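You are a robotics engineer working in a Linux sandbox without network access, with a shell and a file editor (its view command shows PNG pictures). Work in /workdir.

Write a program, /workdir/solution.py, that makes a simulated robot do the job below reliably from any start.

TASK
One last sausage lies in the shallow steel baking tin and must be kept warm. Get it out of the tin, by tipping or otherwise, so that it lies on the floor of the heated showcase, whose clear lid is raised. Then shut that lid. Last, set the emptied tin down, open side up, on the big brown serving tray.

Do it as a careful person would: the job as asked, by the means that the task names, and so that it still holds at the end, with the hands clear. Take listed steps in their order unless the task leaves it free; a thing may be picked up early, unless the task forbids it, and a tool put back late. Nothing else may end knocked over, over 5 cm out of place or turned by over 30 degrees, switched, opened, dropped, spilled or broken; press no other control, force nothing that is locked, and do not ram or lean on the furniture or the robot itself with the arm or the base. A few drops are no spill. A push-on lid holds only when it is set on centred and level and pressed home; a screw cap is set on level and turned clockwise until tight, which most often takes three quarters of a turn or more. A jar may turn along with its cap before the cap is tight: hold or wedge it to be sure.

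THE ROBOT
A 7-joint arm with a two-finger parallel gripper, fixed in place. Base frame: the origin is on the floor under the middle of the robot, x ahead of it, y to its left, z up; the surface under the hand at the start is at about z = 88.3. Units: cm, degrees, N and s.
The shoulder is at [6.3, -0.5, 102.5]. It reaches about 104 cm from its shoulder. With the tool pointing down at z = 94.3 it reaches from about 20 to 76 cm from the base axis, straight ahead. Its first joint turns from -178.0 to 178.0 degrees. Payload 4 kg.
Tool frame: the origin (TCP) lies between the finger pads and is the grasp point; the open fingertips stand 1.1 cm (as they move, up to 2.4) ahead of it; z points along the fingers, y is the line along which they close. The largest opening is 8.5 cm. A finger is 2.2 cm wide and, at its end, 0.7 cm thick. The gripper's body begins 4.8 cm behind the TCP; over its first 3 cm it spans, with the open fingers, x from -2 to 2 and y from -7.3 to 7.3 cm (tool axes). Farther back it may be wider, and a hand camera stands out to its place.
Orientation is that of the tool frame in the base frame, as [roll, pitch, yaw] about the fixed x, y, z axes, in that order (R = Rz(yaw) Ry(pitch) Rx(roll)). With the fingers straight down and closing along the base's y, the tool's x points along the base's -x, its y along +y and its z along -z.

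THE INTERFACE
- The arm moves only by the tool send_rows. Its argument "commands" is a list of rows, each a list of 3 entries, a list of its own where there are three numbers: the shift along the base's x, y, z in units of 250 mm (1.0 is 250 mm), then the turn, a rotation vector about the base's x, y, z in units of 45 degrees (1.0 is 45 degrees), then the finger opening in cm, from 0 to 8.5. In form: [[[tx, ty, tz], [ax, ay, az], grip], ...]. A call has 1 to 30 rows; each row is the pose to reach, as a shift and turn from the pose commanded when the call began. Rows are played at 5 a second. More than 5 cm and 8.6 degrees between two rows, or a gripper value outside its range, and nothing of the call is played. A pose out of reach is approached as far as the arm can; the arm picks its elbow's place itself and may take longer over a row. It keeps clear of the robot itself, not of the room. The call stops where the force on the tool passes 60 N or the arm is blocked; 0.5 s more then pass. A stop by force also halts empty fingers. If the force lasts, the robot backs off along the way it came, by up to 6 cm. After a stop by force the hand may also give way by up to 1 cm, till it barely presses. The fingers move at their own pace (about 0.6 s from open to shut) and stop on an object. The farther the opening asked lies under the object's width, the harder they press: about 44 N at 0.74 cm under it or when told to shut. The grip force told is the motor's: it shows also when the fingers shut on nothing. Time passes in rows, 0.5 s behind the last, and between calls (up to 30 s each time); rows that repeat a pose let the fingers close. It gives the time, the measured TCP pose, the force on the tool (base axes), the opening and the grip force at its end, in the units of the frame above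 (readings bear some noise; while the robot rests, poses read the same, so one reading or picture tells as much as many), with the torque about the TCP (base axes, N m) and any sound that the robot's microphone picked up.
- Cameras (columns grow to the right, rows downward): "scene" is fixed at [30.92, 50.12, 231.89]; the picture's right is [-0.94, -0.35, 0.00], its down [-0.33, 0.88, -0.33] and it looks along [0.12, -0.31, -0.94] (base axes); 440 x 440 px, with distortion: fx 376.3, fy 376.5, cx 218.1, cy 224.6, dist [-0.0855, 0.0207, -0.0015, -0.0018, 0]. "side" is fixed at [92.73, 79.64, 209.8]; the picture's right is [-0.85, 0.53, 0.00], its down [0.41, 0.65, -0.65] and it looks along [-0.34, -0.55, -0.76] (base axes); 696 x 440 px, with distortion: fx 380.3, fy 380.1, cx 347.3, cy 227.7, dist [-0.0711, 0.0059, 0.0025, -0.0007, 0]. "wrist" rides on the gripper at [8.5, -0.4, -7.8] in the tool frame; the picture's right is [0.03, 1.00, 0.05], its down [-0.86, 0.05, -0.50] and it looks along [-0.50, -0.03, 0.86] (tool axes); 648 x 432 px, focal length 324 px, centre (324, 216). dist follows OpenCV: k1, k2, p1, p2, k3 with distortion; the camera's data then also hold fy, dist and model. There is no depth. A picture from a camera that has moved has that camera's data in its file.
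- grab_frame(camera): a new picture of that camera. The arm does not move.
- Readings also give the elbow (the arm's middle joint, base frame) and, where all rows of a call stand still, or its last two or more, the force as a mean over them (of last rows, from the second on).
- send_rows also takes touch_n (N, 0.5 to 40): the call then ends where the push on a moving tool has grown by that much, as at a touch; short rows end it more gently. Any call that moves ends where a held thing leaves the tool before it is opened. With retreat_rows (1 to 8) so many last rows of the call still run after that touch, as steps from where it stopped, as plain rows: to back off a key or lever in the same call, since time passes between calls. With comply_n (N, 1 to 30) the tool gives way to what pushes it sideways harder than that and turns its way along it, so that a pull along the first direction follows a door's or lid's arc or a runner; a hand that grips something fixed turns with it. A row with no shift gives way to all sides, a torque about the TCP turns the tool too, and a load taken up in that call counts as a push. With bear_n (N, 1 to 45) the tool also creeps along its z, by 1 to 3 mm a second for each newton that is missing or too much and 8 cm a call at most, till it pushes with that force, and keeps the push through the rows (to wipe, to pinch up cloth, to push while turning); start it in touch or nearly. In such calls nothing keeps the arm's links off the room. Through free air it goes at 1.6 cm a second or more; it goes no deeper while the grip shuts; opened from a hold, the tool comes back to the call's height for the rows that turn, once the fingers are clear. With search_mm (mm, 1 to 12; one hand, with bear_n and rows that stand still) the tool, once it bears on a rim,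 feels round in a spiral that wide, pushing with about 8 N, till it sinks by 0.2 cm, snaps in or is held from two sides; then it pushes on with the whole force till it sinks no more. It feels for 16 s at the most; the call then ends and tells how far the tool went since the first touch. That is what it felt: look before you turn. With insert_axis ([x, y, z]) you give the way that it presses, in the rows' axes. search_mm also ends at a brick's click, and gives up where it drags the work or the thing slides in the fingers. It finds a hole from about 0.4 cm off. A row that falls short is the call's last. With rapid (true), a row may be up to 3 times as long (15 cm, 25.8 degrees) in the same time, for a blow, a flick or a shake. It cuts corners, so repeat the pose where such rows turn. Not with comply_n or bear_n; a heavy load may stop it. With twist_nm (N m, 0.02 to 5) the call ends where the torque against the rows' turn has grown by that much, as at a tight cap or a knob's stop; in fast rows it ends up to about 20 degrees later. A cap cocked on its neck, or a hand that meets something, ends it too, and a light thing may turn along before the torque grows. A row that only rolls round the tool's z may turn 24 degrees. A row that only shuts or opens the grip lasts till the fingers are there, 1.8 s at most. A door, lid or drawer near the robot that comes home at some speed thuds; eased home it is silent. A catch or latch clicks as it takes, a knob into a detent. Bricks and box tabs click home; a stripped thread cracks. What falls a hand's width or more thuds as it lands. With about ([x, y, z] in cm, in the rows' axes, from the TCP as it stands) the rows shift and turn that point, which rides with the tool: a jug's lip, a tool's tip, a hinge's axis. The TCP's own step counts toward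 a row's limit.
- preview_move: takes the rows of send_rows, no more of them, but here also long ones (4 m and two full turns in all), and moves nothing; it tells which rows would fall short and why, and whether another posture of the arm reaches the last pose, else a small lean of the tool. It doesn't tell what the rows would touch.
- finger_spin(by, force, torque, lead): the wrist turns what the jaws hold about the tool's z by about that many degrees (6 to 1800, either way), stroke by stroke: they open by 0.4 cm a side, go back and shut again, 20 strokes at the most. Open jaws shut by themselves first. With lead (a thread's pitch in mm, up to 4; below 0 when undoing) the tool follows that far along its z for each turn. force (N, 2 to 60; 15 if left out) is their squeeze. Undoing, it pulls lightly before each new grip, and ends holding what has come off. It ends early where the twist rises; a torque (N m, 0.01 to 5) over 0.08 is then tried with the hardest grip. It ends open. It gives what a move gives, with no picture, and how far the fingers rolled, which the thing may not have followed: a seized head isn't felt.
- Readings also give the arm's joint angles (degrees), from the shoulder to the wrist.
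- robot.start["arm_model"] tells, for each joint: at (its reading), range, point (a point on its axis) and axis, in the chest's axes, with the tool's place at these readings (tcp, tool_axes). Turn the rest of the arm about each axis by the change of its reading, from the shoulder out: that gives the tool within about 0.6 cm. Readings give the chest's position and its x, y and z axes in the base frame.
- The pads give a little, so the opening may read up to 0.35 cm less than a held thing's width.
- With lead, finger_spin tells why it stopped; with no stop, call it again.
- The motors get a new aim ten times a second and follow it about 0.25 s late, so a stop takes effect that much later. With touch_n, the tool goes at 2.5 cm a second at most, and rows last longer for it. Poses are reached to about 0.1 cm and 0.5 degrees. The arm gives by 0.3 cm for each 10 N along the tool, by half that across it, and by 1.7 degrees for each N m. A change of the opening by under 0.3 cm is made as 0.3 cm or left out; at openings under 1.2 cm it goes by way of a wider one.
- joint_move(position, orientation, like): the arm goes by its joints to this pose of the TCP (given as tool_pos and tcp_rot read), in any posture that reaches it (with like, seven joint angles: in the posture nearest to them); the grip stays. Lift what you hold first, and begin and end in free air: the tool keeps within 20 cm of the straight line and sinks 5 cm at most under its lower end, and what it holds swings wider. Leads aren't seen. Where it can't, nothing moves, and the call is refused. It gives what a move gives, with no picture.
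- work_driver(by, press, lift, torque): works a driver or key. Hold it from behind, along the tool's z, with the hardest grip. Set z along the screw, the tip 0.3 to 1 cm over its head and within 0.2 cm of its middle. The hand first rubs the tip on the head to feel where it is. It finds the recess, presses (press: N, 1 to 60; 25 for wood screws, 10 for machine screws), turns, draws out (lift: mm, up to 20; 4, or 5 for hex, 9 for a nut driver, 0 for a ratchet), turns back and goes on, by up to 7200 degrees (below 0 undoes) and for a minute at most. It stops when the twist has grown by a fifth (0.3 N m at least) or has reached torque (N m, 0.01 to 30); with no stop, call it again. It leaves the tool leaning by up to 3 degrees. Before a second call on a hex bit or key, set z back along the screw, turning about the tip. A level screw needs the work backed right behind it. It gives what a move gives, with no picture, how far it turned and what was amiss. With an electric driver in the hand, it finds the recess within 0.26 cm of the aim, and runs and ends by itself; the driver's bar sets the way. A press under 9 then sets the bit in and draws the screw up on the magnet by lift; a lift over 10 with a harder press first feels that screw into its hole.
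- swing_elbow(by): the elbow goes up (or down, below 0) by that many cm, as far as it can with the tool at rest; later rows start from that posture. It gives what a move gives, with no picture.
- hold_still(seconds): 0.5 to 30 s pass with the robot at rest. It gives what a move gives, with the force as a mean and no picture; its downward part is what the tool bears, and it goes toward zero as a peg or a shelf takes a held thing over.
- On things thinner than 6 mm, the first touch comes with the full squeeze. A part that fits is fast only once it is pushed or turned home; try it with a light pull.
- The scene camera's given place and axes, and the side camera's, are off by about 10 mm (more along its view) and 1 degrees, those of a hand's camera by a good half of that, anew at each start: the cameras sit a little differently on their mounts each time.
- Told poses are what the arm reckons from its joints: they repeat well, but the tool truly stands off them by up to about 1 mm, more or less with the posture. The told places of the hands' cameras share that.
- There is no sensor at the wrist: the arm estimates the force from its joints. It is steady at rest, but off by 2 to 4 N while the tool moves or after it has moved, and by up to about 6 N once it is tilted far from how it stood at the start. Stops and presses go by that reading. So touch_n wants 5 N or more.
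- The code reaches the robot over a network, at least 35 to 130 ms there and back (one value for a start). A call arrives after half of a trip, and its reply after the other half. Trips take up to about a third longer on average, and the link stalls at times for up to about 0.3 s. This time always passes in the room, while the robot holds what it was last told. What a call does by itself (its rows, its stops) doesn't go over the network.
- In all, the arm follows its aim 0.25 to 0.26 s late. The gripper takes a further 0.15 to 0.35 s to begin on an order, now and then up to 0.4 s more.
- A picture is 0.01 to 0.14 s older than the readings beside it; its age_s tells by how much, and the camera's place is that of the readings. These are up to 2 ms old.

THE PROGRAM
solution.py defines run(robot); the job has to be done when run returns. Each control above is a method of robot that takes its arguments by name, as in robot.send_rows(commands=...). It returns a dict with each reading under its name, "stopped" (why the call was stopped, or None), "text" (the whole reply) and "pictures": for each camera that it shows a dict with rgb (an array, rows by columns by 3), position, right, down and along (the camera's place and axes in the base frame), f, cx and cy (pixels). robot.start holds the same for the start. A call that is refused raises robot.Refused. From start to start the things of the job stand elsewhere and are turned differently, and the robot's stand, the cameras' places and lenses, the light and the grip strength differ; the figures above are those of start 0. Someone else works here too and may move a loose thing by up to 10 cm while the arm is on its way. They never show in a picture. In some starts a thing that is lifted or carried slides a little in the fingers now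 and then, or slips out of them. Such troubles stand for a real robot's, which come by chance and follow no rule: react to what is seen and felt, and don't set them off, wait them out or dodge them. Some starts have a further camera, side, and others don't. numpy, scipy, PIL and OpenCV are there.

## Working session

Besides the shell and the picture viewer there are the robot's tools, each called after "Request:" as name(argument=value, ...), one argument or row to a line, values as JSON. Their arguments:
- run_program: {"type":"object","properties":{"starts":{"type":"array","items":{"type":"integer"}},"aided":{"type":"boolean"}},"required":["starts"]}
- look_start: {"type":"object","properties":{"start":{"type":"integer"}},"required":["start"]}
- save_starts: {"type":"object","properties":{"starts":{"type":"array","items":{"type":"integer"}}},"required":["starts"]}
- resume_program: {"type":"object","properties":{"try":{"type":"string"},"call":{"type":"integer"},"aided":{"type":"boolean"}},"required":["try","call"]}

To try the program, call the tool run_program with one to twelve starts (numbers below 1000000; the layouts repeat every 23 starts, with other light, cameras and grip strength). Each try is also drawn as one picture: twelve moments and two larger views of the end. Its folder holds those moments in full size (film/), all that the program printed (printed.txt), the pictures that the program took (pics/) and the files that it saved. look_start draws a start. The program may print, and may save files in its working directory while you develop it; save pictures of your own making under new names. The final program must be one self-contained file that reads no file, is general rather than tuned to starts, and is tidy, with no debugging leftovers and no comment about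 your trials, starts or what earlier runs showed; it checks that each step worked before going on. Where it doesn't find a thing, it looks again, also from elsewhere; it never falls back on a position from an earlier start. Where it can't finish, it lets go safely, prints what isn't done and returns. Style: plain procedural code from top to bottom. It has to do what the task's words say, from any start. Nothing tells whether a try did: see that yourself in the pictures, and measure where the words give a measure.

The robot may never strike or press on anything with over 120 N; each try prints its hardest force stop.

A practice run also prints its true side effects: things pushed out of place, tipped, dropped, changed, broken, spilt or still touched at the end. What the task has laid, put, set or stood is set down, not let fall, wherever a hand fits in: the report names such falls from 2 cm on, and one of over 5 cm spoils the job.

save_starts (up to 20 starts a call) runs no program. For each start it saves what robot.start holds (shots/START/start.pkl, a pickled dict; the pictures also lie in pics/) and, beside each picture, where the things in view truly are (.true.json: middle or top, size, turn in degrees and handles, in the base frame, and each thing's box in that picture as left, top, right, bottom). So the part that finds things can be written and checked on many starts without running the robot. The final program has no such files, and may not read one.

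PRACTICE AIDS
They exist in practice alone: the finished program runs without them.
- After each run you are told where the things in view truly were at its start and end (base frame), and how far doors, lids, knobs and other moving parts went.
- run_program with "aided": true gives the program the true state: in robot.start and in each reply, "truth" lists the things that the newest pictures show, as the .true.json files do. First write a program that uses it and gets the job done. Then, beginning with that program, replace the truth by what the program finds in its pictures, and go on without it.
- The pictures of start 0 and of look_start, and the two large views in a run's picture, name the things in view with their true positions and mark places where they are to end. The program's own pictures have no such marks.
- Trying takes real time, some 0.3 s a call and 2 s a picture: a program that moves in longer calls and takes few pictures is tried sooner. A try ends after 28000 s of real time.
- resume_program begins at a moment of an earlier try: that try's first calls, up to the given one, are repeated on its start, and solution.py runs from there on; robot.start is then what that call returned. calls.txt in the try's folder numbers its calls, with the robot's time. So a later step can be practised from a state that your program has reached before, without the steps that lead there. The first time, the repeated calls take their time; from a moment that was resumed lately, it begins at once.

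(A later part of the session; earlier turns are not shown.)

```bash
cd /workdir/dev; wc -l src/*.py; cat mk.sh; cat src/1_head.py; cat src/3_motion.py
```

```text
  210 src/1_head.py
  262 src/2_vision.py
  239 src/3_motion.py
  625 src/4_steps.py
   65 src/9_debug.py
   23 src/x1.py
   30 src/x2.py
   16 src/x3.py
    9 src/x4.py
   27 src/x5.py
   12 src/x6.py
   28 src/x7.py
 1546 total
#!/bin/sh
cd /workdir/dev/src
if [ "$1" = final ]; then cat 1_head.py 2_vision.py 3_motion.py 4_steps.py > /workdir/solution.py
else cat 1_head.py 2_vision.py 3_motion.py 4_steps.py 9_debug.py $1 > /workdir/solution.py; fi
python3 -m pyflakes /workdir/solution.py 2>/dev/null; python3 -c "import ast;ast.parse(open('/workdir/solution.py').read())"; wc -l /workdir/solution.py
"""Lay the sausage in the heated showcase, shut the lid and set the tin on the serving tray.

Lengths are in cm, angles in degrees. A "pose" is a pair (position, rotation matrix). A "fit" is
the vector [x, y, z, roll, pitch, yaw, scale] that puts the outline of a thing where it is seen.
The showcase's own frame lies on its floor, x towards its back wall and y to the left.
"""
from contextlib import suppress
from itertools import product
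from types import SimpleNamespace

import cv2
import numpy as np
from scipy.ndimage import gaussian_filter1d, grey_erosion, map_coordinates
from scipy.optimize import least_squares
from scipy.spatial.transform import Rotation

UP = np.array([0.0, 0.0, 1.0])
RANDOM = np.random.default_rng(1)

UPPER_ARM, FOREARM, WRIST_TO_TCP = 42.1, 31.4, 31.0
WRIST_NEAREST, WRIST_FARTHEST = 25.8, 72.4          # from the shoulder
JOINTS_EASY = np.array([110, 70, 75, 144, 105, 116, 165])
JOINTS_MOST = np.array([150, 85, 135, 145.5, 150, 117.5, 177])
CAMERA_PLACE, CAMERA_ALONG = np.array([8.5, 0, -7.8]), np.array([-0.5, 0, 0.866])  # in tool axes
LEAST_SQUEEZE = 0.35                                # N that show a thing between the pads
MAST, MAST_RADIUS = np.array([-4.5, 17.5]), 4.5      # on the robot's stand

COUNTER_ABOUT = 88.3                                # where the search for its height begins
COUNTER_FRONT = -50                                 # at the farthest, in the showcase's frame
FLOOR_HEIGHT = 8.5                                  # the showcase's floor over the counter
HINGE = np.array([11.2, 0.0, 36.4])
HANDLE = np.array([-34.23, 0.0, -19.45])            # from the hinge, with the lid shut
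LID_RAISED = 25                                     # the least angle of a lid that stands open
LID_PROFILE = np.array([(0, 0), (-11, -1.8), (-21.3, -7), (-28.8, -14.6), (-32, -22.8)])
CASE_BOXES = np.array([
    [(-21, -31, -8.5), (25, 31, 0)],                # base
    [(-24.5, -24, -5.5), (-21, -20, -1.5)],         # heat dial
    [(-21, -31, 0), (-19.6, 31, 12.6)],             # front glass
    [(-21, 29.5, 0), (-11, 31.6, 24)],              # side panes
    [(-11, 29.5, 0), (25, 31.6, 36.5)],
    [(-21, -31.6, 0), (-11, -29.5, 24)],
    [(-11, -31.6, 0), (25, -29.5, 36.5)],
    [(10.5, -31, 34.5), (25, 31, 37)],              # roof
    [(24, -31, 0), (25, 31, 36)]])                  # back wall

TIN_HALF, TIN_HEIGHT = np.array([8.05, 15.2]), 1.4  # at scale 1
TIN_WALL_LEAN = 20
TIN_LEVEL_GRIP = 35                                 # N on its wall that hold it out level
TIN_SAG = 8                                         # how much steeper than the pads it hangs
TIN_LIFTS = np.array([1.3, 1.3, 1.3, 1.3, 1.3, 7])  # of its low edge, at the stages of a tipping
GRIPS = list(product((90, -90), range(-50, 51, 10)))  # roll and sway of the hand on that wall
TRAY_HALF, TRAY_HEIGHT = np.array([14.8, 20.1]), 1.8
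TRAY_FLOOR, TRAY_BORDER = 0.7, 2.2
BOWL_RADIUS, BOWL_HEIGHT = 6.6, 5.5


class Setback(Exception):
    """A step did not go as it should."""


# ---------------------------------------------------------------- geometry

def unit(v):
    return v / np.maximum(np.linalg.norm(v, axis=-1, keepdims=True), 1e-9)


def wrap(angle):
    return (angle + 180) % 360 - 180


def turn(x=0.0, y=0.0, z=0.0):
    """Rotation matrix of a rotation vector."""
    return Rotation.from_rotvec([x, y, z], degrees=True).as_matrix()


def about_upright(angles):
    return Rotation.from_rotvec(np.outer(angles, UP), degrees=True)


def turn_between(first, second):
    return Rotation.from_matrix(second @ first.T).as_rotvec(degrees=True)


def hand(heading, lean, roll=0.0, sway=0.0):
    """Tool axes for fingers that lean from straight down towards heading and sway to its left.

    With no roll the camera is on the side of the heading and the fingers close across it.
    """
    return turn(z=heading) @ turn(y=-lean) @ turn(x=180 + sway) @ turn(z=roll)


def pose_of(fit):
    return fit[:3], Rotation.from_euler("xyz", fit[3:6], degrees=True).as_matrix()


def to_base(fit, points):
    p, R = pose_of(fit)
    return np.asarray(points, float) @ R.T + p


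def to_own(fit, points):
    p, R = pose_of(fit)
    return (points - p) @ R


def bearing(job, point):
    """Direction of a point, or of many, as seen from the shoulder."""
    d = point - job.shoulder
    return np.degrees(np.arctan2(d[..., 1], d[..., 0]))


def around(job, direction, radius, height):
    """The point in that direction from the shoulder, so far out and so high over the counter."""
    return turn(z=direction) @ [radius, 0, 0] + [*job.shoulder[:2], job.counter + height]


def in_case(job, point):
    """Whether a point is straight over the showcase's floor."""
    return bool((abs(to_own(job.case, point)[:2] - [2, 0]) < [22, 30]).all())


def surface_under(job, point):
    return np.array([*point[:2], job.case[2] if in_case(job, point) else job.counter])


def lid_fit(job, angle):
    return np.array([*to_base(job.case, HINGE), 0, angle, job.case[5], 1])


def fingertip(gap):
    """How far the fingertips stand ahead of the TCP."""
    return 2.4 - 1.3 * (gap / 8.5) ** 3


def finger_balls(gap):
    """Balls (x, y, z, radius) that fill both fingers, in tool axes."""
    y, z = gap / 2, fingertip(gap)
    one = np.array([(-0.6, y + 0.4, z - 0.5, 0.6), (0.6, y + 0.4, z - 0.5, 0.6),
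                    (0, y + 0.6, z - 1.7, 1.2), (0, y + 0.9, z - 3.3, 1.5), (0, y + 1.4, z - 5.2, 2.0),
                    (0, 0.6 * y + 2.8, -5.8, 2.3), (0, 0.5 * y + 1, -5.8, 2.2)])
    return np.vstack([one, one * [1, -1, 1, 1]])


def hand_balls(gap):
    """Balls that fill the fingers, the wrist and the hand camera."""
    wrist = [(0, 0, z, 4.2) for z in (-9, -13, -17, -21, -25)] + [(0, 0, -WRIST_TO_TCP, 5.8)]
    camera = [(8.2, 0, -9, 3.2), (5, -2.5, -17, 3.2), (5, 2.5, -17, 3.2)]
    return np.vstack([finger_balls(gap), wrist, camera])


# ---------------------------------------------------------------- outlines of the things

def edge(corners, sided=False, spacing=2.0, radius=0.0):
    """Rows (point, direction, radius, sided) along a line. A sided edge is brighter on its left."""
    corners = np.array(corners, float)
    rows = []
    for a, b in zip(corners, corners[1:]):
        count = max(1, round(np.linalg.norm(b - a) / spacing))
        rows += [[*(a + (b - a) * (k + 0.5) / count), *unit(b - a), radius, sided] for k in range(count)]
    return np.array(rows)


def dark_bar(ends, radius, spacing):
    return np.vstack([edge(ends, True, spacing, radius), edge(ends[::-1], True, spacing, radius)])


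def rounded_rim(half, radius, height):
    """The corners of a rounded rectangle, clockwise as seen from above."""
    points = []
    for quarter, signs in enumerate([(1, 1), (-1, 1), (-1, -1), (1, -1)]):
        for angle in np.radians(90 * quarter + np.linspace(0, 90, 5)):
            points.append([*((half - radius) * signs + radius * np.array([np.cos(angle), np.sin(angle)])),
                           height])
    return (points + points[:1])[::-1]


def front_panel(left, right, low, high):
    """The corners of a rectangle on the showcase's front, anticlockwise."""
    return [(-21, left, low), (-21, right, low), (-21, right, high), (-21, left, high), (-21, left, low)]


CASE_SHARP = np.vstack([
    edge(front_panel(31, -31, -7, 0), True, 2.5),
    edge(front_panel(-4.57, -11.43, -4.86, -2.14)[::-1], True, 1.4),            # clock display
    edge([(24, 31, 30), (24, 31, 0), (24, -31, 0), (24, -31, 30)], True, 3.5),  # back wall
    *[dark_bar([(-18, y, 13.7), (8, y, 32.3)], 0.86, 2.5) for y in (-30.7, 30.7)]])
CASE_WHOLE = np.vstack([
    CASE_SHARP,
    *[edge([(25, 31, z), (-21, 31, z)], spacing=4) for z in (-7, 0)],
    edge([(-20.5, 31, 12), (-20.5, -31, 12)], spacing=4),
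    edge([(11, 31, 36), (25, 31, 36), (25, -31, 36), (11, -31, 36), (11, 31, 36)], spacing=5)])
LID = np.vstack([
    dark_bar([HANDLE + (0, -6.5, 0), HANDLE + (0, 6.5, 0)], 0.5, 1.0),
    *[dark_bar([HANDLE + (1.1, y, -0.45), HANDLE + (3, y, -1.2)], 0.5, 0.4) for y in (-8, 8)],
    *[edge([(x, y, z) for x, z in LID_PROFILE[1:]], spacing=2) for y in (-30, 30)]])
TIN = edge(rounded_rim(TIN_HALF, 2.6, TIN_HEIGHT), spacing=1.8)
TIN_SEEN = np.vstack([TIN, TIN[abs(TIN[:, 1]) > 12.5]])                         # its ends count twice
TIN_FLOOR = edge([(5 * (-1) ** k, 3 * k - 12, 0) for k in range(9)])
TRAY = edge(rounded_rim(TRAY_HALF, 2.5, TRAY_HEIGHT), True)
TRAY_INSIDE, TRAY_OUTSIDE = (edge(rounded_rim(TRAY_HALF + more, 2.5, 0))[::8] for more in (-3.5, 5))
BOWL = edge([(BOWL_RADIUS * np.cos(a), BOWL_RADIUS * np.sin(a), BOWL_HEIGHT)
             for a in np.linspace(0, 2 * np.pi, 33)])


def tin_balls(tin):
    """Balls along the rim of the tin with that fit, in the base frame."""
    rim = placed(TIN[::2], tin)[:, :3] - 0.7 * UP
    return np.column_stack([rim, np.full(len(rim), 0.8)])


# ---------------------------------------------------------------- planning

def course_of(job, poses):
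    """Poses as rows (position, tilt about x and y, twist) between which the wrist need not unwind."""
    p = np.array([pose[0] for pose in poses])
    M = np.array([pose[1] for pose in poses]) * [1, -1, -1]
    twist = np.degrees(np.arctan2(M[:, 1, 0] - M[:, 0, 1], M[:, 0, 0] + M[:, 1, 1]))
    twist = bearing(job, p) + wrap(twist - bearing(job, p))
    tilt = Rotation.from_matrix(M) * about_upright(-twist)
    return np.column_stack([p, tilt.as_rotvec(degrees=True)[:, :2], twist])


def poses_of(course):
    tilt, twist = (Rotation.from_rotvec(course[:, 3:] * axes, degrees=True) for axes in (1 - UP, UP))
    return course[:, :3], (tilt * twist).as_matrix() * [1, -1, -1]


def wrist_and_elbow(job, p, R):
    """Where the wrist and the raised elbow are for each pose, seen from the shoulder."""
    wrist = p - WRIST_TO_TCP * R[..., 2] - job.shoulder
    reach = np.linalg.norm(wrist, axis=1, keepdims=True)
    out = np.minimum((reach ** 2 + UPPER_ARM ** 2 - FOREARM ** 2) / (2 * reach), UPPER_ARM)
    up_and_back = UP - unit((p - job.shoulder) * (1 - UP))
    across = unit(np.cross(np.cross(wrist, up_and_back), wrist))
    return wrist, out * wrist / reach + np.sqrt(UPPER_ARM ** 2 - out ** 2) * across


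def arm_slack(job, course):
    """For each row, about how many cm the arm keeps from its limits; below 0 it cannot get there."""
    p, R = poses_of(course)
    wrist, elbow = wrist_and_elbow(job, p, R)
    reach, forearm = np.linalg.norm(wrist, axis=1), unit(wrist - elbow)
    bend = np.degrees(np.arccos(np.clip((forearm * R[..., 2]).sum(1), -1, 1)))
    bend_axis = np.cross(forearm, R[..., 2]) + 0.3 * unit(np.cross(elbow, wrist))
    roll = np.degrees(np.arctan2((bend_axis * R[..., 0]).sum(1), -(bend_axis * R[..., 1]).sum(1)))
    roll = np.where((np.cross(forearm, R[..., 2]) * np.cross(elbow, wrist)).sum(1) > 0, abs(roll), 0)
    twist = abs(course[:, 5] - bearing(job, p))
    return np.min([reach - WRIST_NEAREST, WRIST_FARTHEST - reach,
                   (113 - bend) / 3, (143 - roll) / 7, (155 - twist) / 5], axis=0)


def spaced(course, step):
    """Poses along a course, at most step cm apart."""
    lengths = np.linalg.norm(np.diff(course, axis=0).reshape(-1, 2, 3), axis=2) / [step, min(7, 3 * step)]
    along = np.r_[0, np.cumsum(lengths.max(1) + 1e-6)]
    marks = np.linspace(0, along[-1], int(along[-1]) + 2)[1:]
    return list(zip(*poses_of(np.column_stack([np.interp(marks, along, column) for column in course.T]))))


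def joints_along(job, course):
    """The joint angles with which the arm would follow a course, as it always takes the least change."""
    points = np.vstack([job.arm["point"], job.arm["tcp"]]) + job.chest
    axes = unit(np.vstack([job.arm["axis"], job.arm["tool_axes"]]))
    changes = [np.subtract(job.joints, job.arm["at"])]
    for p, R in spaced(course, 1):
        for k, change in enumerate(changes[-1]):
            turned = turn(*change * axes[k]).T
            points[k:], axes[k:] = points[k] + (points[k:] - points[k]) @ turned, axes[k:] @ turned
        effects = np.hstack([np.radians(np.cross(axes[:7], points[7] - points[:7])), axes[:7]])
        miss = np.r_[p - points[7], turn_between(axes[7:].T, R)]
        changes.append(effects @ np.linalg.solve(effects.T @ effects + 1e-4 * np.eye(6), miss))
    return job.arm["at"] + np.cumsum(changes, axis=0)


def strain(job, course):
    """How awkward a course from here is for the joints: 0 not at all, over 1 too much."""
    most = abs(joints_along(job, course)).max(0)
    return max(0, *(most - JOINTS_EASY) / (JOINTS_MOST - JOINTS_EASY))


def from_segment(points, a, b):
    share = np.clip((points - a) @ (b - a) / ((b - a) @ (b - a)), 0, 1)
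    return np.linalg.norm(points - a - share[..., None] * (b - a), axis=-1)


def from_rectangle(points, half):
    """Distances from a rectangle round the origin, as seen from above; below 0 inside it."""
    beyond = abs(points[..., :2]) - half
    return np.linalg.norm(np.maximum(beyond, 0), axis=-1) + np.minimum(beyond.max(-1), 0)


def from_cylinder(points, middle, radius, top):
    outside = np.linalg.norm(points[..., :2] - middle[:2], axis=-1) - radius
    return np.maximum(outside, points[..., 2] - top)


def clearance(job, course, balls, lid=None):
    """For each row, how near the balls (in tool axes) and the forearm come to anything."""
    p, R = poses_of(course)
    wrist, elbow = wrist_and_elbow(job, p, R)
    forearm = job.shoulder + np.linspace(wrist, elbow, 5, axis=1)[:, 1:]
    points = np.concatenate([balls[:, :3] @ R.transpose(0, 2, 1) + p[:, None], forearm], axis=1)
    own = to_own(job.case, points)
    gaps = [points[..., 2] - job.counter, from_cylinder(points, job.shoulder, 7, job.shoulder[2] + 6),
            from_cylinder(points, MAST, MAST_RADIUS, np.inf)]
    if job.bowl is not None:
        gaps.append(from_cylinder(points, job.bowl, BOWL_RADIUS, job.counter + BOWL_HEIGHT))
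    for low, high in CASE_BOXES:
        beyond = own - np.clip(own, low, high)
        gaps.append(np.sqrt(np.einsum("ijk,ijk->ij", beyond, beyond)))
    angle = np.radians(np.reshape(job.lid if lid is None else lid, (-1, 1)))
    x, y, z = np.moveaxis(own - HINGE, -1, 0)
    section = np.stack([x * np.cos(angle) - z * np.sin(angle), x * np.sin(angle) + z * np.cos(angle)], -1)
    sheets = [(a, b, 30.5) for a, b in zip(LID_PROFILE, LID_PROFILE[1:])] + [(HANDLE[::2], LID_PROFILE[-1], 8.5)]
    gaps += [np.hypot(from_segment(section, a, b), np.maximum(abs(y) - half, 0)) - 0.5 for a, b, half in sheets]
    return (np.min(gaps, axis=0) - np.r_[balls[:, 3], 4.5, 4.5, 5, 6]).min(1)


def shortfall(job, ends, rows, balls, gap, slack):
    """How much each row of a course lacks of that gap and slack. Less will do near its ends."""
    easing = (((rows[:, None] - ends) / [8, 8, 8, 40, 40, 40]) ** 2).sum(2) - 0.1
    rows, total = np.vstack([ends, rows]), 0
    for room, wanted in ((clearance(job, rows, balls), gap), (arm_slack(job, rows), slack)):
        total = total + np.maximum(0, np.minimum(wanted, (room[:2] + easing).min(1)) - room[2:])
    return total


def passable(job, course, balls):
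    return shortfall(job, course[[0, -1]], course, balls, 2, 0.5).max() < 0.5


def free_way(job, goal, balls):
    """A course from here to the goal, bent so that the balls keep clear and the arm within its limits."""
    ends = course_of(job, [(job.p, job.R), goal])
    t = np.linspace(0, 1, 25)[:, None]
    line = ends[0] + t * (ends[1] - ends[0])
    bulges = np.array([4, 6, 4]) * t ** [1, 2, 3] * (1 - t) ** [3, 2, 1]
    freedom = np.array([1, 1, 1, 2, 2, 2])
    if shortfall(job, ends, line, balls, 3, 1).max() == 0:
        return line
    for spread in (10, 14, 20, 20):
        shapes = np.zeros((1, 3, 6))
        for _ in range(16):
            noise = spread * RANDOM.normal(size=(80, 3, 6)) * freedom
            shapes = np.vstack([shapes, [shapes.mean(0)], shapes.mean(0) + noise])
            courses = line + bulges @ shapes
            lack = shortfall(job, ends, np.vstack(courses), balls, 3.5, 1.5).reshape(-1, len(t))
            cost = np.linalg.norm(np.diff(courses, axis=1) / freedom, axis=(1, 2)) + (lack ** 2).sum(1)
            shapes, spread = shapes[np.argsort(cost)[:10]], 0.85 * spread
        if passable(job, courses[cost.argmin()], balls):
            return courses[cost.argmin()]
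    raise Setback("found no free way")


def cheapest_chain(costs, first, last):
    """Neighbouring cells of a block, from the first to the last, with the least sum of costs and steps."""
    steps = np.array(list(product((-1, 0, 1), repeat=3)))
    lengths = np.linalg.norm(steps, axis=1)
    costs = np.pad(costs[1:-1, 1:-1, 1:-1] + 0.01, 1, constant_values=np.inf)
    onward = np.full(costs.shape, np.inf)
    for _ in range(sum(costs.shape)):
        onward = costs + grey_erosion(onward, structure=-lengths.reshape(3, 3, 3))
        onward[tuple(last)] = 0
    chain = [first]
    while (chain[-1] != last).any():
        chain.append(chain[-1] + steps[np.argmin(onward[tuple((chain[-1] + steps).T)] + lengths)])
    return np.array(chain)


def roomiest(job, options, balls, least, lid=None):
    """Of options, each with poses and a drawback, the best one whose poses all keep least cm clear."""
    rows = course_of(job, [pose for option in options for pose in option.poses])
    slack = np.minimum(arm_slack(job, rows), arm_slack(job, rows - [*UP, 0, 0, 0]))
    slack = slack.reshape(len(options), -1).min(1)
    in_reach = np.flatnonzero(slack > 0)
    if not len(in_reach):
        return None
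    rows = np.vstack(rows.reshape(len(options), -1, 6)[in_reach])
    gaps = clearance(job, rows, balls, None if lid is None else np.tile(lid, len(in_reach)))
    possible = []
    for k, gap in zip(in_reach, gaps.reshape(len(in_reach), -1)):
        if gap.min() > least:
            cramped = np.maximum(0, least + 3 - gap).mean() + max(0, 1 - slack[k] / 3) ** 2
            options[k].drawback += 2 * cramped + 0.25 * job.setbacks * RANDOM.normal()
            possible.append(options[k])
    return min(possible, key=lambda option: option.drawback, default=None)


# ---------------------------------------------------------------- moving

def note(job, reply):
    job.p = np.array(reply["tool_pos"], float)
    job.R = Rotation.from_euler("xyz", reply["tcp_rot"], degrees=True).as_matrix()
    job.gap, job.squeeze, job.joints = reply["finger_gap"], reply["grasp_force"], reply["joint angles"]
    return reply.get("stopped")


def follow(job, course, step, **options):
    """Play a course in rows of at most step cm. Tells why it stopped early, or None."""
    poses = spaced(course, step)
    for start in range(0, len(poses), 30):
        part = poses[start:start + 30]
        commands = [[((p - job.p) / 25).tolist(), (turn_between(job.R, R) / 45).tolist(), float(job.opening)]
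                    for p, R in part]
        stopped = note(job, job.robot.send_rows(commands=commands, **options))
        misses = [max(np.linalg.norm(p - job.p), np.linalg.norm(turn_between(job.R, R)) / 4.5) for p, R in part]
        if job.held:
            job.held.trail += part[:np.argmin(misses) + 1]
            job.held.gone = "left the tool" in (stopped or "")
        if stopped or misses[-1] > 0.9:
            return stopped or "the arm fell short"
    return None


def go(job, course, step):
    if stopped := follow(job, course, step):
        raise Setback(stopped)


def move(job, *poses, step=3.0):
    """Go straight through the poses."""
    go(job, course_of(job, [(job.p, job.R), *poses]), step)


def travel(job, goal, load=np.zeros((0, 4)), step=4.0):
    """Go to the goal by a free way; load is what the hand holds, as balls."""
    balls = np.vstack([hand_balls(max(job.gap, job.opening)), load])
    go(job, free_way(job, goal, balls), step)


def feel(job, shift, force=6, step=0.3):
    """Shift the tool until it touches something. Tells whether it did."""
    course = course_of(job, [(job.p, job.R), (job.p + shift, job.R)])
    return bool(follow(job, course, step, touch_n=force))


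def set_fingers(job, opening, rows=2):
    job.opening = opening
    note(job, job.robot.send_rows(commands=[[[0, 0, 0], [0, 0, 0], float(opening)]] * rows))


def raised(pose, height):
    return pose[0] + height * UP, pose[1]


def backed(pose, distance):
    return pose[0] - distance * pose[1][:, 2], pose[1]
```

```bash
cd /workdir/dev; cat src/4_steps.py | head -420
```

```text
# ---------------------------------------------------------------- looking round

def change_posture(job, pose):
    """Raise the elbow and unwind the wrist, going by the joints to the pose or else to a leaning one near it."""
    direction = bearing(job, pose[0])
    plain = np.array([direction, -13, 0, 93, 0, 100, 0])
    for p, R in (pose, (around(job, direction, 30, 45), hand(direction, 60))) * 2:
        if abs(plain - job.joints).max() < 12:
            return
        angles = Rotation.from_matrix(R).as_euler("xyz", degrees=True)
        with suppress(job.robot.Refused):
            reply = job.robot.joint_move(position=p.tolist(), orientation=angles.tolist(), like=plain.tolist())
            if not note(job, reply):
                return


def straighten_arm(job):
    """Go to a resting pose near the robot and take up the plain posture there."""
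    rest = around(job, job.case[5] + 25, 21, 29.5), hand(job.case[5] + 25, 0)
    try:
        travel(job, rest)
    except Setback:
        change_posture(job, raised((job.p, job.R), 6))
        travel(job, rest)
    change_posture(job, rest)


def draw_back(job):
    """Bring the hand near the robot and unwind it, so that its camera faces outward."""
    first = course_of(job, [(job.p, job.R)])[0]
    rest = around(job, 0, 21, 29.5)
    unwound = 360 * round((first[5] - job.joints[6]) / 360)
    go(job, np.array([first, [*rest[:2], *first[2:]], [*rest, 0, 0, unwound]]), 4)
    change_posture(job, (rest, hand(0, 0)))


def look_out(job, direction, radius, height, lean, roll=0.0, aside=0.0):
    """A picture from near the robot in that direction."""
    move(job, (around(job, direction, radius, height), hand(direction + aside, lean, roll)), step=4)
    return snapshot(job)


def look_at(job, point, distance):
    """A picture of a point from as nearly above it as the arm and the showcase allow."""
    if (np.abs(job.joints) > JOINTS_EASY).any():
        straighten_arm(job)
    options = []
    for aside, lean, farther in product((0, -25, 25, -50, 50), (5, 15, 30, 45, 60, 75), (0, 6, 14)):
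        R = hand(bearing(job, point) + aside, lean)
        pose = (point - R @ (CAMERA_PLACE + (distance + farther) * CAMERA_ALONG), R)
        drawback = abs(lean - 22) / 15 + abs(aside) / 40 + farther / 8
        options.append(SimpleNamespace(poses=[pose], drawback=drawback))
    view = roomiest(job, options, hand_balls(8.5), 2)
    if view is None:
        return snapshot(job)
    travel(job, view.poses[0])
    set_fingers(job, 8.5, rows=1)
    return snapshot(job)


def spots_to_search(job, likely):
    """The likely place first, then places all over the counter and the showcase's floor."""
    low = -FLOOR_HEIGHT
    others = to_base(job.case, [(-35, 35, low), (-35, 5, low), (-5, 12, 0), (-32, 62, low),
                                (-5, 60, low), (-35, -22, low), (-5, -12, 0)])
    return list(others) if likely is None else [likely, *sorted(others, key=lambda p: np.linalg.norm(p - likely))]


def survey(job):
    """Find the showcase, its lid, the tray and the bowl, and calibrate the hand camera on the way."""
    def facing_robot(fits):
        distance = np.linalg.norm(fits[:, :2] - job.shoulder[:2], axis=1)
        return (distance < 105) & (distance * np.cos(np.radians(bearing(job, fits[:, :3]) - fits[:, 5])) > 50)

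    job.case, job.mount = None, np.zeros(6)
    if job.setbacks:
        fixed = [name for name in job.robot.start["pictures"] if name != "wrist"]
        pictures = [job.robot.grab_frame(camera=name)["pictures"][name] for name in fixed]
        pictures += [look_out(job, direction, 23, 40, 70) for direction in (30, -15, -60)]
    else:
        pictures = [picture for name, picture in job.robot.start["pictures"].items() if name != "wrist"]
    rough, _ = search(CASE_WHOLE, pictures, [50, 0, job.counter + FLOOR_HEIGHT, 0, 0, 0, 1],
                      [55, 100, 1, 0, 0, 75, 0], facing_robot, 150000)

    ahead = bearing(job, rough[:3])
    left = min(ahead + 90, 78)
    move(job, (around(job, (bearing(job, job.p) + left) / 2, 24, 34), hand((ahead + left) / 2, 25)), step=4)
    pictures = [look_out(job, direction, 25, 38.5, 55) for direction in np.linspace(left, ahead, 3)]
    pictures += [look_out(job, ahead, 27, 30.5, 45, roll, aside) for roll, aside in ((-80, -10), (80, -25))]
    pictures.append(look_out(job, ahead, 26, 44.5, 85))
    rough, _ = search(CASE_SHARP, pictures[1:], rough, [8, 8, 2.5, 0, 0, 6, 0])
    case, mount = fit_case_and_mount(pictures[1:], rough)
    pictures = [remounted(picture, mount) for picture in pictures]
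    if agreement(CASE_SHARP, pictures[1:], case[None], 0.1)[0] < 0.45:
        raise Setback("the showcase is not in sight")
    job.case, job.mount, job.counter = case, mount, case[2] - FLOOR_HEIGHT

    amid_counter = to_base(case, (-15, 30, 0))
    job.tray = tray_in(job, pictures[:3], amid_counter, 70)
    note_bowl(job, pictures[:3], amid_counter, 70)
    sausages = [sausage for picture in pictures[:3] if (sausage := sausage_in(job, picture))]
    if sausages:
        job.sausage_spot = job.tin_spot = min(sausages, key=lambda sausage: sausage.oddness).middle
    look_at_lid(job, 13, LID_RAISED)


# ---------------------------------------------------------------- carrying

def holding(job):
    """Whether the hand holds a thing; in doubt it is taken to."""
    return job.held is not None and job.gap > 0.15 and (job.squeeze > LEAST_SQUEEZE or not job.held.gone)


def in_tool(pose, balls):
    return np.column_stack([(balls[:, :3] - pose[0]) @ pose[1], balls[:, 3]])


def take(job, middle, balls):
    """Note that the fingers hold a thing with that middle, filled by those balls (base frame)."""
    job.set_down = False
    job.held = SimpleNamespace(trail=[], gone=False, middle=(middle - job.p) @ job.R,
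                               balls=in_tool((job.p, job.R), balls))


def release(job):
    set_fingers(job, min(8.5, job.gap + 1.4))
    job.held = None


def let_go(job):
    """Put what the hand still holds back where it came from, and get the fingers clear."""
    with suppress(Setback, job.robot.Refused):
        if holding(job) and job.held.trail:
            move(job, *job.held.trail[::-1], step=1.5)
    with suppress(job.robot.Refused):
        if holding(job):
            feel(job, (job.counter - job.p[2]) * UP, step=0.5)
        release(job)
        if job.case is not None:
            feel(job, -3.5 * job.R[:, 2], force=12, step=0.5)


# ---------------------------------------------------------------- the sausage

def find_sausage(job):
    for spot in spots_to_search(job, job.sausage_spot):
        if sausage := sausage_in(job, look_at(job, spot, 27)):
            job.sausage_spot = sausage.middle
            return sausage
    raise Setback("the sausage is not in sight")


def sausage_hold(job, sausage):
    """The best way to take the sausage across its middle, or None."""
    options = []
    for end, lean, along, sway in product((0, 180), range(-10, 45, 5), (0, -2, 2), (0, -15, 15)):
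        R = hand(sausage.heading + end, lean, 0, sway)
        tip = sausage.middle + turn(z=sausage.heading) @ [along, 0, -1.1 + 0.02 * (abs(lean) + 2 * abs(sway))]
        pose = backed((tip, R), fingertip(4))
        options.append(SimpleNamespace(pose=pose, lean=lean, sway=sway, poses=[raised(pose, 1.5), raised(pose, 6)],
                                       drawback=abs(lean - 15) / 12 + abs(along) / 2 + abs(sway) / 8))
    return roomiest(job, options, hand_balls(4.5), 0.7)


def close_gently(job, width):
    """Close in small stages until the pads just press. Each stage starts from rest, wider open."""
    for opening in np.arange(width + 0.32, width - 0.4, -0.02):
        set_fingers(job, opening + 0.5, rows=3)
        set_fingers(job, opening, rows=3)
        if 1 < job.squeeze < 7 and job.gap < opening + 0.3:
            return
    raise Setback("the fingers closed beside the sausage")


def pick_sausage(job, sausage):
    """Take the sausage as it lies at the last moment. Gives the hold used."""
    for _ in range(5):
        hold = sausage_hold(job, sausage)
        if hold is None:
            raise Setback("the hand cannot get at the sausage")
        job.opening = 5.5
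        travel(job, raised(hold.pose, 6))
        before, sausage = sausage, sausage_in(job, snapshot(job))
        if sausage is None:
            sausage = find_sausage(job)
        elif np.linalg.norm(sausage.middle - before.middle) < 1 and abs(wrap(2 * (sausage.heading - before.heading))) < 12:
            break
    else:
        raise Setback("the sausage does not lie still")
    job.sausage_spot = sausage.middle
    pose = (hold.pose[0] + sausage.middle - before.middle, hold.pose[1])
    job.opening = sausage.width + (RANDOM.uniform(1, 3) if job.setbacks else 2.3)
    move(job, raised(pose, 4.5))
    if not feel(job, -6 * UP, step=0.4) or job.p[2] > pose[0][2] + 1.6:
        raise Setback("the fingers did not get down beside the sausage")
    move(job, raised((job.p, pose[1]), 0.3))
    close_gently(job, sausage.width)
    line = np.outer([-4, 0, 4], turn(z=sausage.heading)[:, 0]) + sausage.middle
    take(job, sausage.middle, np.column_stack([line, [1.4] * 3]))
    return hold


def lay_sausage(job, hold):
    """Carry the held sausage in under the raised lid and lay it on the showcase's floor."""
    options = []
    for x, y, heading, more in product((-3, -6, -9, -11), range(-10, 21, 5), range(-45, 46, 15), (0, 10)):
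        lean = hold.lean + more
        tip = to_base(job.case, (x, y, 0.3 + 0.02 * (abs(lean) + 2 * abs(hold.sway))))
        pose = backed((tip, hand(job.case[5] + heading, lean, 0, hold.sway)), fingertip(2))
        drawback = abs(x + 6) / 6 + abs(y - 10) / 30 + abs(heading) / 60 + more / 8
        options.append(SimpleNamespace(pose=pose, poses=[raised(pose, 3.5)], drawback=drawback))
    place = roomiest(job, options, hand_balls(4), 1)
    if place is None:
        raise Setback("the showcase's floor is out of reach")
    try:
        move(job, raised((job.p, job.R), 4.5), step=1.5)
        if job.squeeze < LEAST_SQUEEZE:
            raise Setback("the sausage is not held well")
        travel(job, place.poses[0], job.held.balls, step=2.5)
        if not feel(job, -5 * UP, step=0.25) or job.p[2] > place.pose[0][2] + 1.8:
            raise Setback("the sausage did not come down on the floor")
    finally:
        job.sausage_spot = surface_under(job, job.p + job.R @ job.held.middle)
    job.set_down = holding(job)
    release(job)
    move(job, place.poses[0])


def put_sausage_in(job):
    straighten_arm(job)
    sausage = find_sausage(job)
    if sausage.inside and (job.set_down or job.setbacks > 3 or sausage_hold(job, sausage) is None):
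        return
    lay_sausage(job, pick_sausage(job, sausage))
    if not find_sausage(job).inside:
        raise Setback("the sausage is not in the showcase")


# ---------------------------------------------------------------- the lid

def handle_way(job):
    """Poses that keep the handle between the fingers all the way down from where the lid stands."""
    angles = np.linspace(job.lid, 0, 13)
    bars = [to_base(lid_fit(job, angle), HANDLE) for angle in angles]
    options = []
    for roll, aside, first, last in product((90, -90), range(-40, 21, 10), (100, 90, 80, 70, 60), (70, 60, 50, 40)):
        leans = np.interp(angles, [0, max(job.lid, 40)], [last, first])
        poses = [backed((bar, hand(job.case[5], lean, roll, aside)), 0.7) for bar, lean in zip(bars, leans)]
        options.append(SimpleNamespace(
            arc=poses, poses=[backed(poses[0], 13), *poses, backed(poses[-1], 7)],
            drawback=abs(aside) / 20 + abs(first - 72) / 20 + abs(last - 65) / 15 + (roll < 0) / 2))
    balls = hand_balls(3.4)
    way = roomiest(job, options, balls[balls[:, 3] > 2], 0.5, np.r_[job.lid, angles, 0])
    if way is None:
        raise Setback("the lid's handle is out of reach")
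    return way.arc


def look_at_lid(job, distance, lowest, earlier=()):
    """Measure the lid's angle, from lowest up, from that far before its handle. Gives the pictures used."""
    job.opening = 3.4
    travel(job, backed(handle_way(job)[0], distance))
    pictures = [*earlier, snapshot(job)]
    fit, score = search(LID, pictures, lid_fit(job, (81 + lowest) / 2), [0, 0, 0, 0, (81 - lowest) / 2, 0, 0])
    if score < 0.15:
        raise Setback("the lid's handle is not in sight")
    job.lid = max(fit[4], 0)
    return pictures


def shut_lid(job):
    """Lead the lid down by its handle, held loosely, and press it home."""
    straighten_arm(job)
    lowest = -1 if job.setbacks else LID_RAISED
    look_at_lid(job, 7, lowest, look_at_lid(job, 13, lowest))
    arc = handle_way(job)
    round_bar = raised(arc[0], 0.5)
    travel(job, backed(round_bar, 5))
    if feel(job, round_bar[0] - job.p, force=12, step=0.5) and np.linalg.norm(job.p - round_bar[0]) > 0.8:
        raise Setback("the fingers did not get round the handle")
    set_fingers(job, 2.2)
    job.opening = 1.6
    move(job, arc[0])
    move(job, *arc, step=1.2)
    home = unit(to_base(lid_fit(job, -1), HANDLE) - to_base(lid_fit(job, 0), HANDLE))
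    across = job.R[:, 1] * np.sign(job.R[:, 1] @ home)
    pressed = feel(job, 2.5 * unit(home + 2 * across), force=min(12 + 8 * job.setbacks, 36), step=0.2)
    move(job, arc[-1])
    set_fingers(job, 3.4)
    move(job, backed(arc[-1], 7))
    job.lid = 0
    look_at_lid(job, 13, -1, [snapshot(job)])
    if job.lid > 1.5 or not pressed:
        raise Setback("the lid is not quite shut")


# ---------------------------------------------------------------- the tin

def find_tray(job):
    for spot in spots_to_search(job, None if job.tray is None else job.tray[:3]):
        if (tray := tray_in(job, [look_at(job, spot, 48)], spot, 25)) is not None:
            job.tray = tray
            return
    raise Setback("the serving tray is not in sight")


def find_tin(job):
    for spot in spots_to_search(job, job.tin_spot):
        picture = look_at(job, spot, 32)
        note_bowl(job, [picture], spot, 35)
        if (tin := tin_in(job, picture, spot)) is not None:
            job.tin_spot = tin[:3]
            return tin
    raise Setback("the tin is not in sight")


def tin_from_near(job, tin):
    """The tin's fit from close above, once two pictures in a row agree on it."""
    for distance in (24, 27, 22, 30, 24, 27):
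        before, tin = tin, tin_in(job, look_at(job, tin[:3], distance), tin[:3])
        if tin is None:
            tin = find_tin(job)
        if (abs(to_own(tin, before[:3])[:2]) < [0.55, 1]).all():
            job.tin_spot = tin[:3]
            return tin
    raise Setback("the tin does not lie still")


def room_on_tray(job, tin):
    """How far the tin's bottom keeps from the tray's raised border; below 0 it is not within it."""
    bottom = to_base(tin, rounded_rim((TIN_HALF - 0.5) * tin[6], 2.2, 0))
    return -from_rectangle(to_own(job.tray, bottom), (TRAY_HALF - TRAY_BORDER) * job.tray[6]).max()


def from_bowl(job, tins):
    """For fits of the tin, how far it keeps from the bowl as seen from above."""
    if job.bowl is None:
        return np.full(len(tins), np.inf)
    bowl = about_upright(-tins[:, 5]).apply(job.bowl - tins[:, :3])
    return from_rectangle(bowl, TIN_HALF * tins[:, 6:]) - BOWL_RADIUS


def peril(job, fits):
    """For fits of the carried tin, how much too near the bowl or the counter's edge a slip would leave it."""
    over_edge = COUNTER_FRONT + 10 - to_own(job.case, fits[:, :3])[:, 0]
    return np.maximum(0, np.maximum(1.5 * over_edge, 1.5 - from_bowl(job, fits)))


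def from_case(job, points):
    """How far points lie from the showcase's base, as seen from above."""
    low, high = CASE_BOXES[0]
    return from_rectangle(to_own(job.case, points) - (low + high) / 2, (high - low)[:2] / 2)


def tippings(tin, tilt, slides):
    """For each slide, fits of the tin as it is drawn by its wall at -x, tipped up in stages and lifted.

    The opposite edge stays just over the surface, which bears it as long as the fingers cannot.
    A slide tells that edge's way: the draw, then the shift (x, y) and the turn while the tin tips.
    Also gives that edge's ends and middle at each stage.
    """
    half, reach = (TIN_HALF - 0.5) * tin[6]
    shares = np.array([0, 0, 1 / 3, 2 / 3, 1, 1])
    x, y, yaw = slides.T[1:, :, None] * shares
    x[:, 1:] -= slides[:, :1]
    low = tin[:3] + np.stack([half + x, y, TIN_LIFTS + 0 * x], -1) @ turn(z=tin[5]).T
    inward = about_upright(tin[5] + yaw.ravel()).apply([1, 0, 0]).reshape(low.shape)
    tilts = np.radians(tilt * shares)[:, None]
    fits = np.tile(tin, (*yaw.shape, 1))
    fits[..., :3] = low + half * (np.sin(tilts) * UP - np.cos(tilts) * inward)
    fits[..., 4], fits[..., 5] = tilt * shares, tin[5] + yaw
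    return fits, low + np.multiply.outer([-reach, 0, reach], np.cross(UP, inward))


def tippings_on_counter(tin, tilt, upward):
    """Tippings with their drawbacks in which the low edge is only drawn, never pushed, over the counter."""
    ways = [(2.5, 0.5), (2.5, 5), (0, 1.5)] if upward else [(0, 1.5), (0, 5), (0, 9)]
    slides = np.array([(*way, y, yaw) for way, y, yaw in product(ways, (0, -4, 4), (0, -15, 15, -30, 30))])
    drawbacks = abs(slides) @ [-0.8, 1 / 10, 1 / 8, 1 / 25] + 2 * upward
    slides[:, 1] = (slides[:, 1] + 0.25 * abs(slides[:, 3])) * (-1 if upward else 1)
    return [pair for side in (0, 180)
            for pair in zip(tippings(tin + [0, 0, 0, 0, 0, side, 0], tilt, slides)[0], drawbacks)]


def tippings_on_tray(job, tin, tilt):
    """Tippings with their drawbacks that lay the tin within the tray without pushing at its border."""
    outward = turn(z=bearing(job, job.tray[:3]))[:, 0]
    slides = np.array(list(product([0], range(0, -19, -6), (0, -5, 5), range(-75, 76, 15))))
    found = []
    for end, skew, nearer in product((0, 180), (0, -10, 10), (0, 1.2, 2.4)):
        middle = job.tray[:3] + TRAY_FLOOR * UP - nearer * outward
        place = np.array([*middle, 0, 0, job.tray[5] + end + skew, tin[6]])
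        if (room := room_on_tray(job, place)) > 0.9:
            fits, low_edge = tippings(place, tilt, slides)
            out = from_rectangle(to_own(job.tray, low_edge), (TRAY_HALF - TRAY_BORDER) * job.tray[6])
            out = np.maximum(0, out + 0.5)
            fits[:, :-1, 2] += np.minimum(out.max(0)[:, :-1], TRAY_HEIGHT - TRAY_FLOOR)
            good = (np.diff(out) >= 0).all((0, 2)) & (out[1, :, -1] == 0)
            drawbacks = abs(slides) @ [0, 1 / 15, 1 / 15, 1 / 30] + out.max((0, 2)) / 4 - room / 2.5
            found += zip(fits[good], drawbacks[good])
    return found


def resting_places(job, tin):
    """Free fits, spread over the counter, where the tin can rest for a change of grip."""
    front = np.clip(to_own(job.case, tin[:3])[0] - 1.5, -38, -35)
    spots = to_base(job.case, RANDOM.uniform((front, 10, -FLOOR_HEIGHT), (-4, 60, -FLOOR_HEIGHT), (9000, 3)))
    fits = np.array([[*spot, 0, 0, RANDOM.uniform(0, 180), tin[6]] for spot in spots])
    rims = placed(TIN, fits)[:, :3].reshape(len(fits), -1, 3)
    from_tray = from_rectangle(to_own(job.tray, rims), TRAY_HALF * job.tray[6])
    fits = fits[(np.minimum(from_case(job, rims), from_tray).min(1) > 2) & (from_bowl(job, fits) > 2.5)]
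    distinct = np.unique(np.round(fits[:, [0, 1, 5]] / [6, 6, 25]), axis=0, return_index=True)[1]
    return fits[np.sort(distinct)][:60]


def pinch(fits, lean, roll, sway):
    """For fits of the tin, poses that pinch the middle of its wall at -x, right down to the foot."""
    tip = np.array([0.62 - TIN_HALF[0] * fits[0, 6], 0, 0.2 + 1.1 * abs(np.sin(np.radians(sway)))])
    p, R = backed((tip, hand(0, lean, roll, sway)), fingertip(0))
    turns = Rotation.from_euler("xyz", fits[:, 3:6], degrees=True).as_matrix()
```

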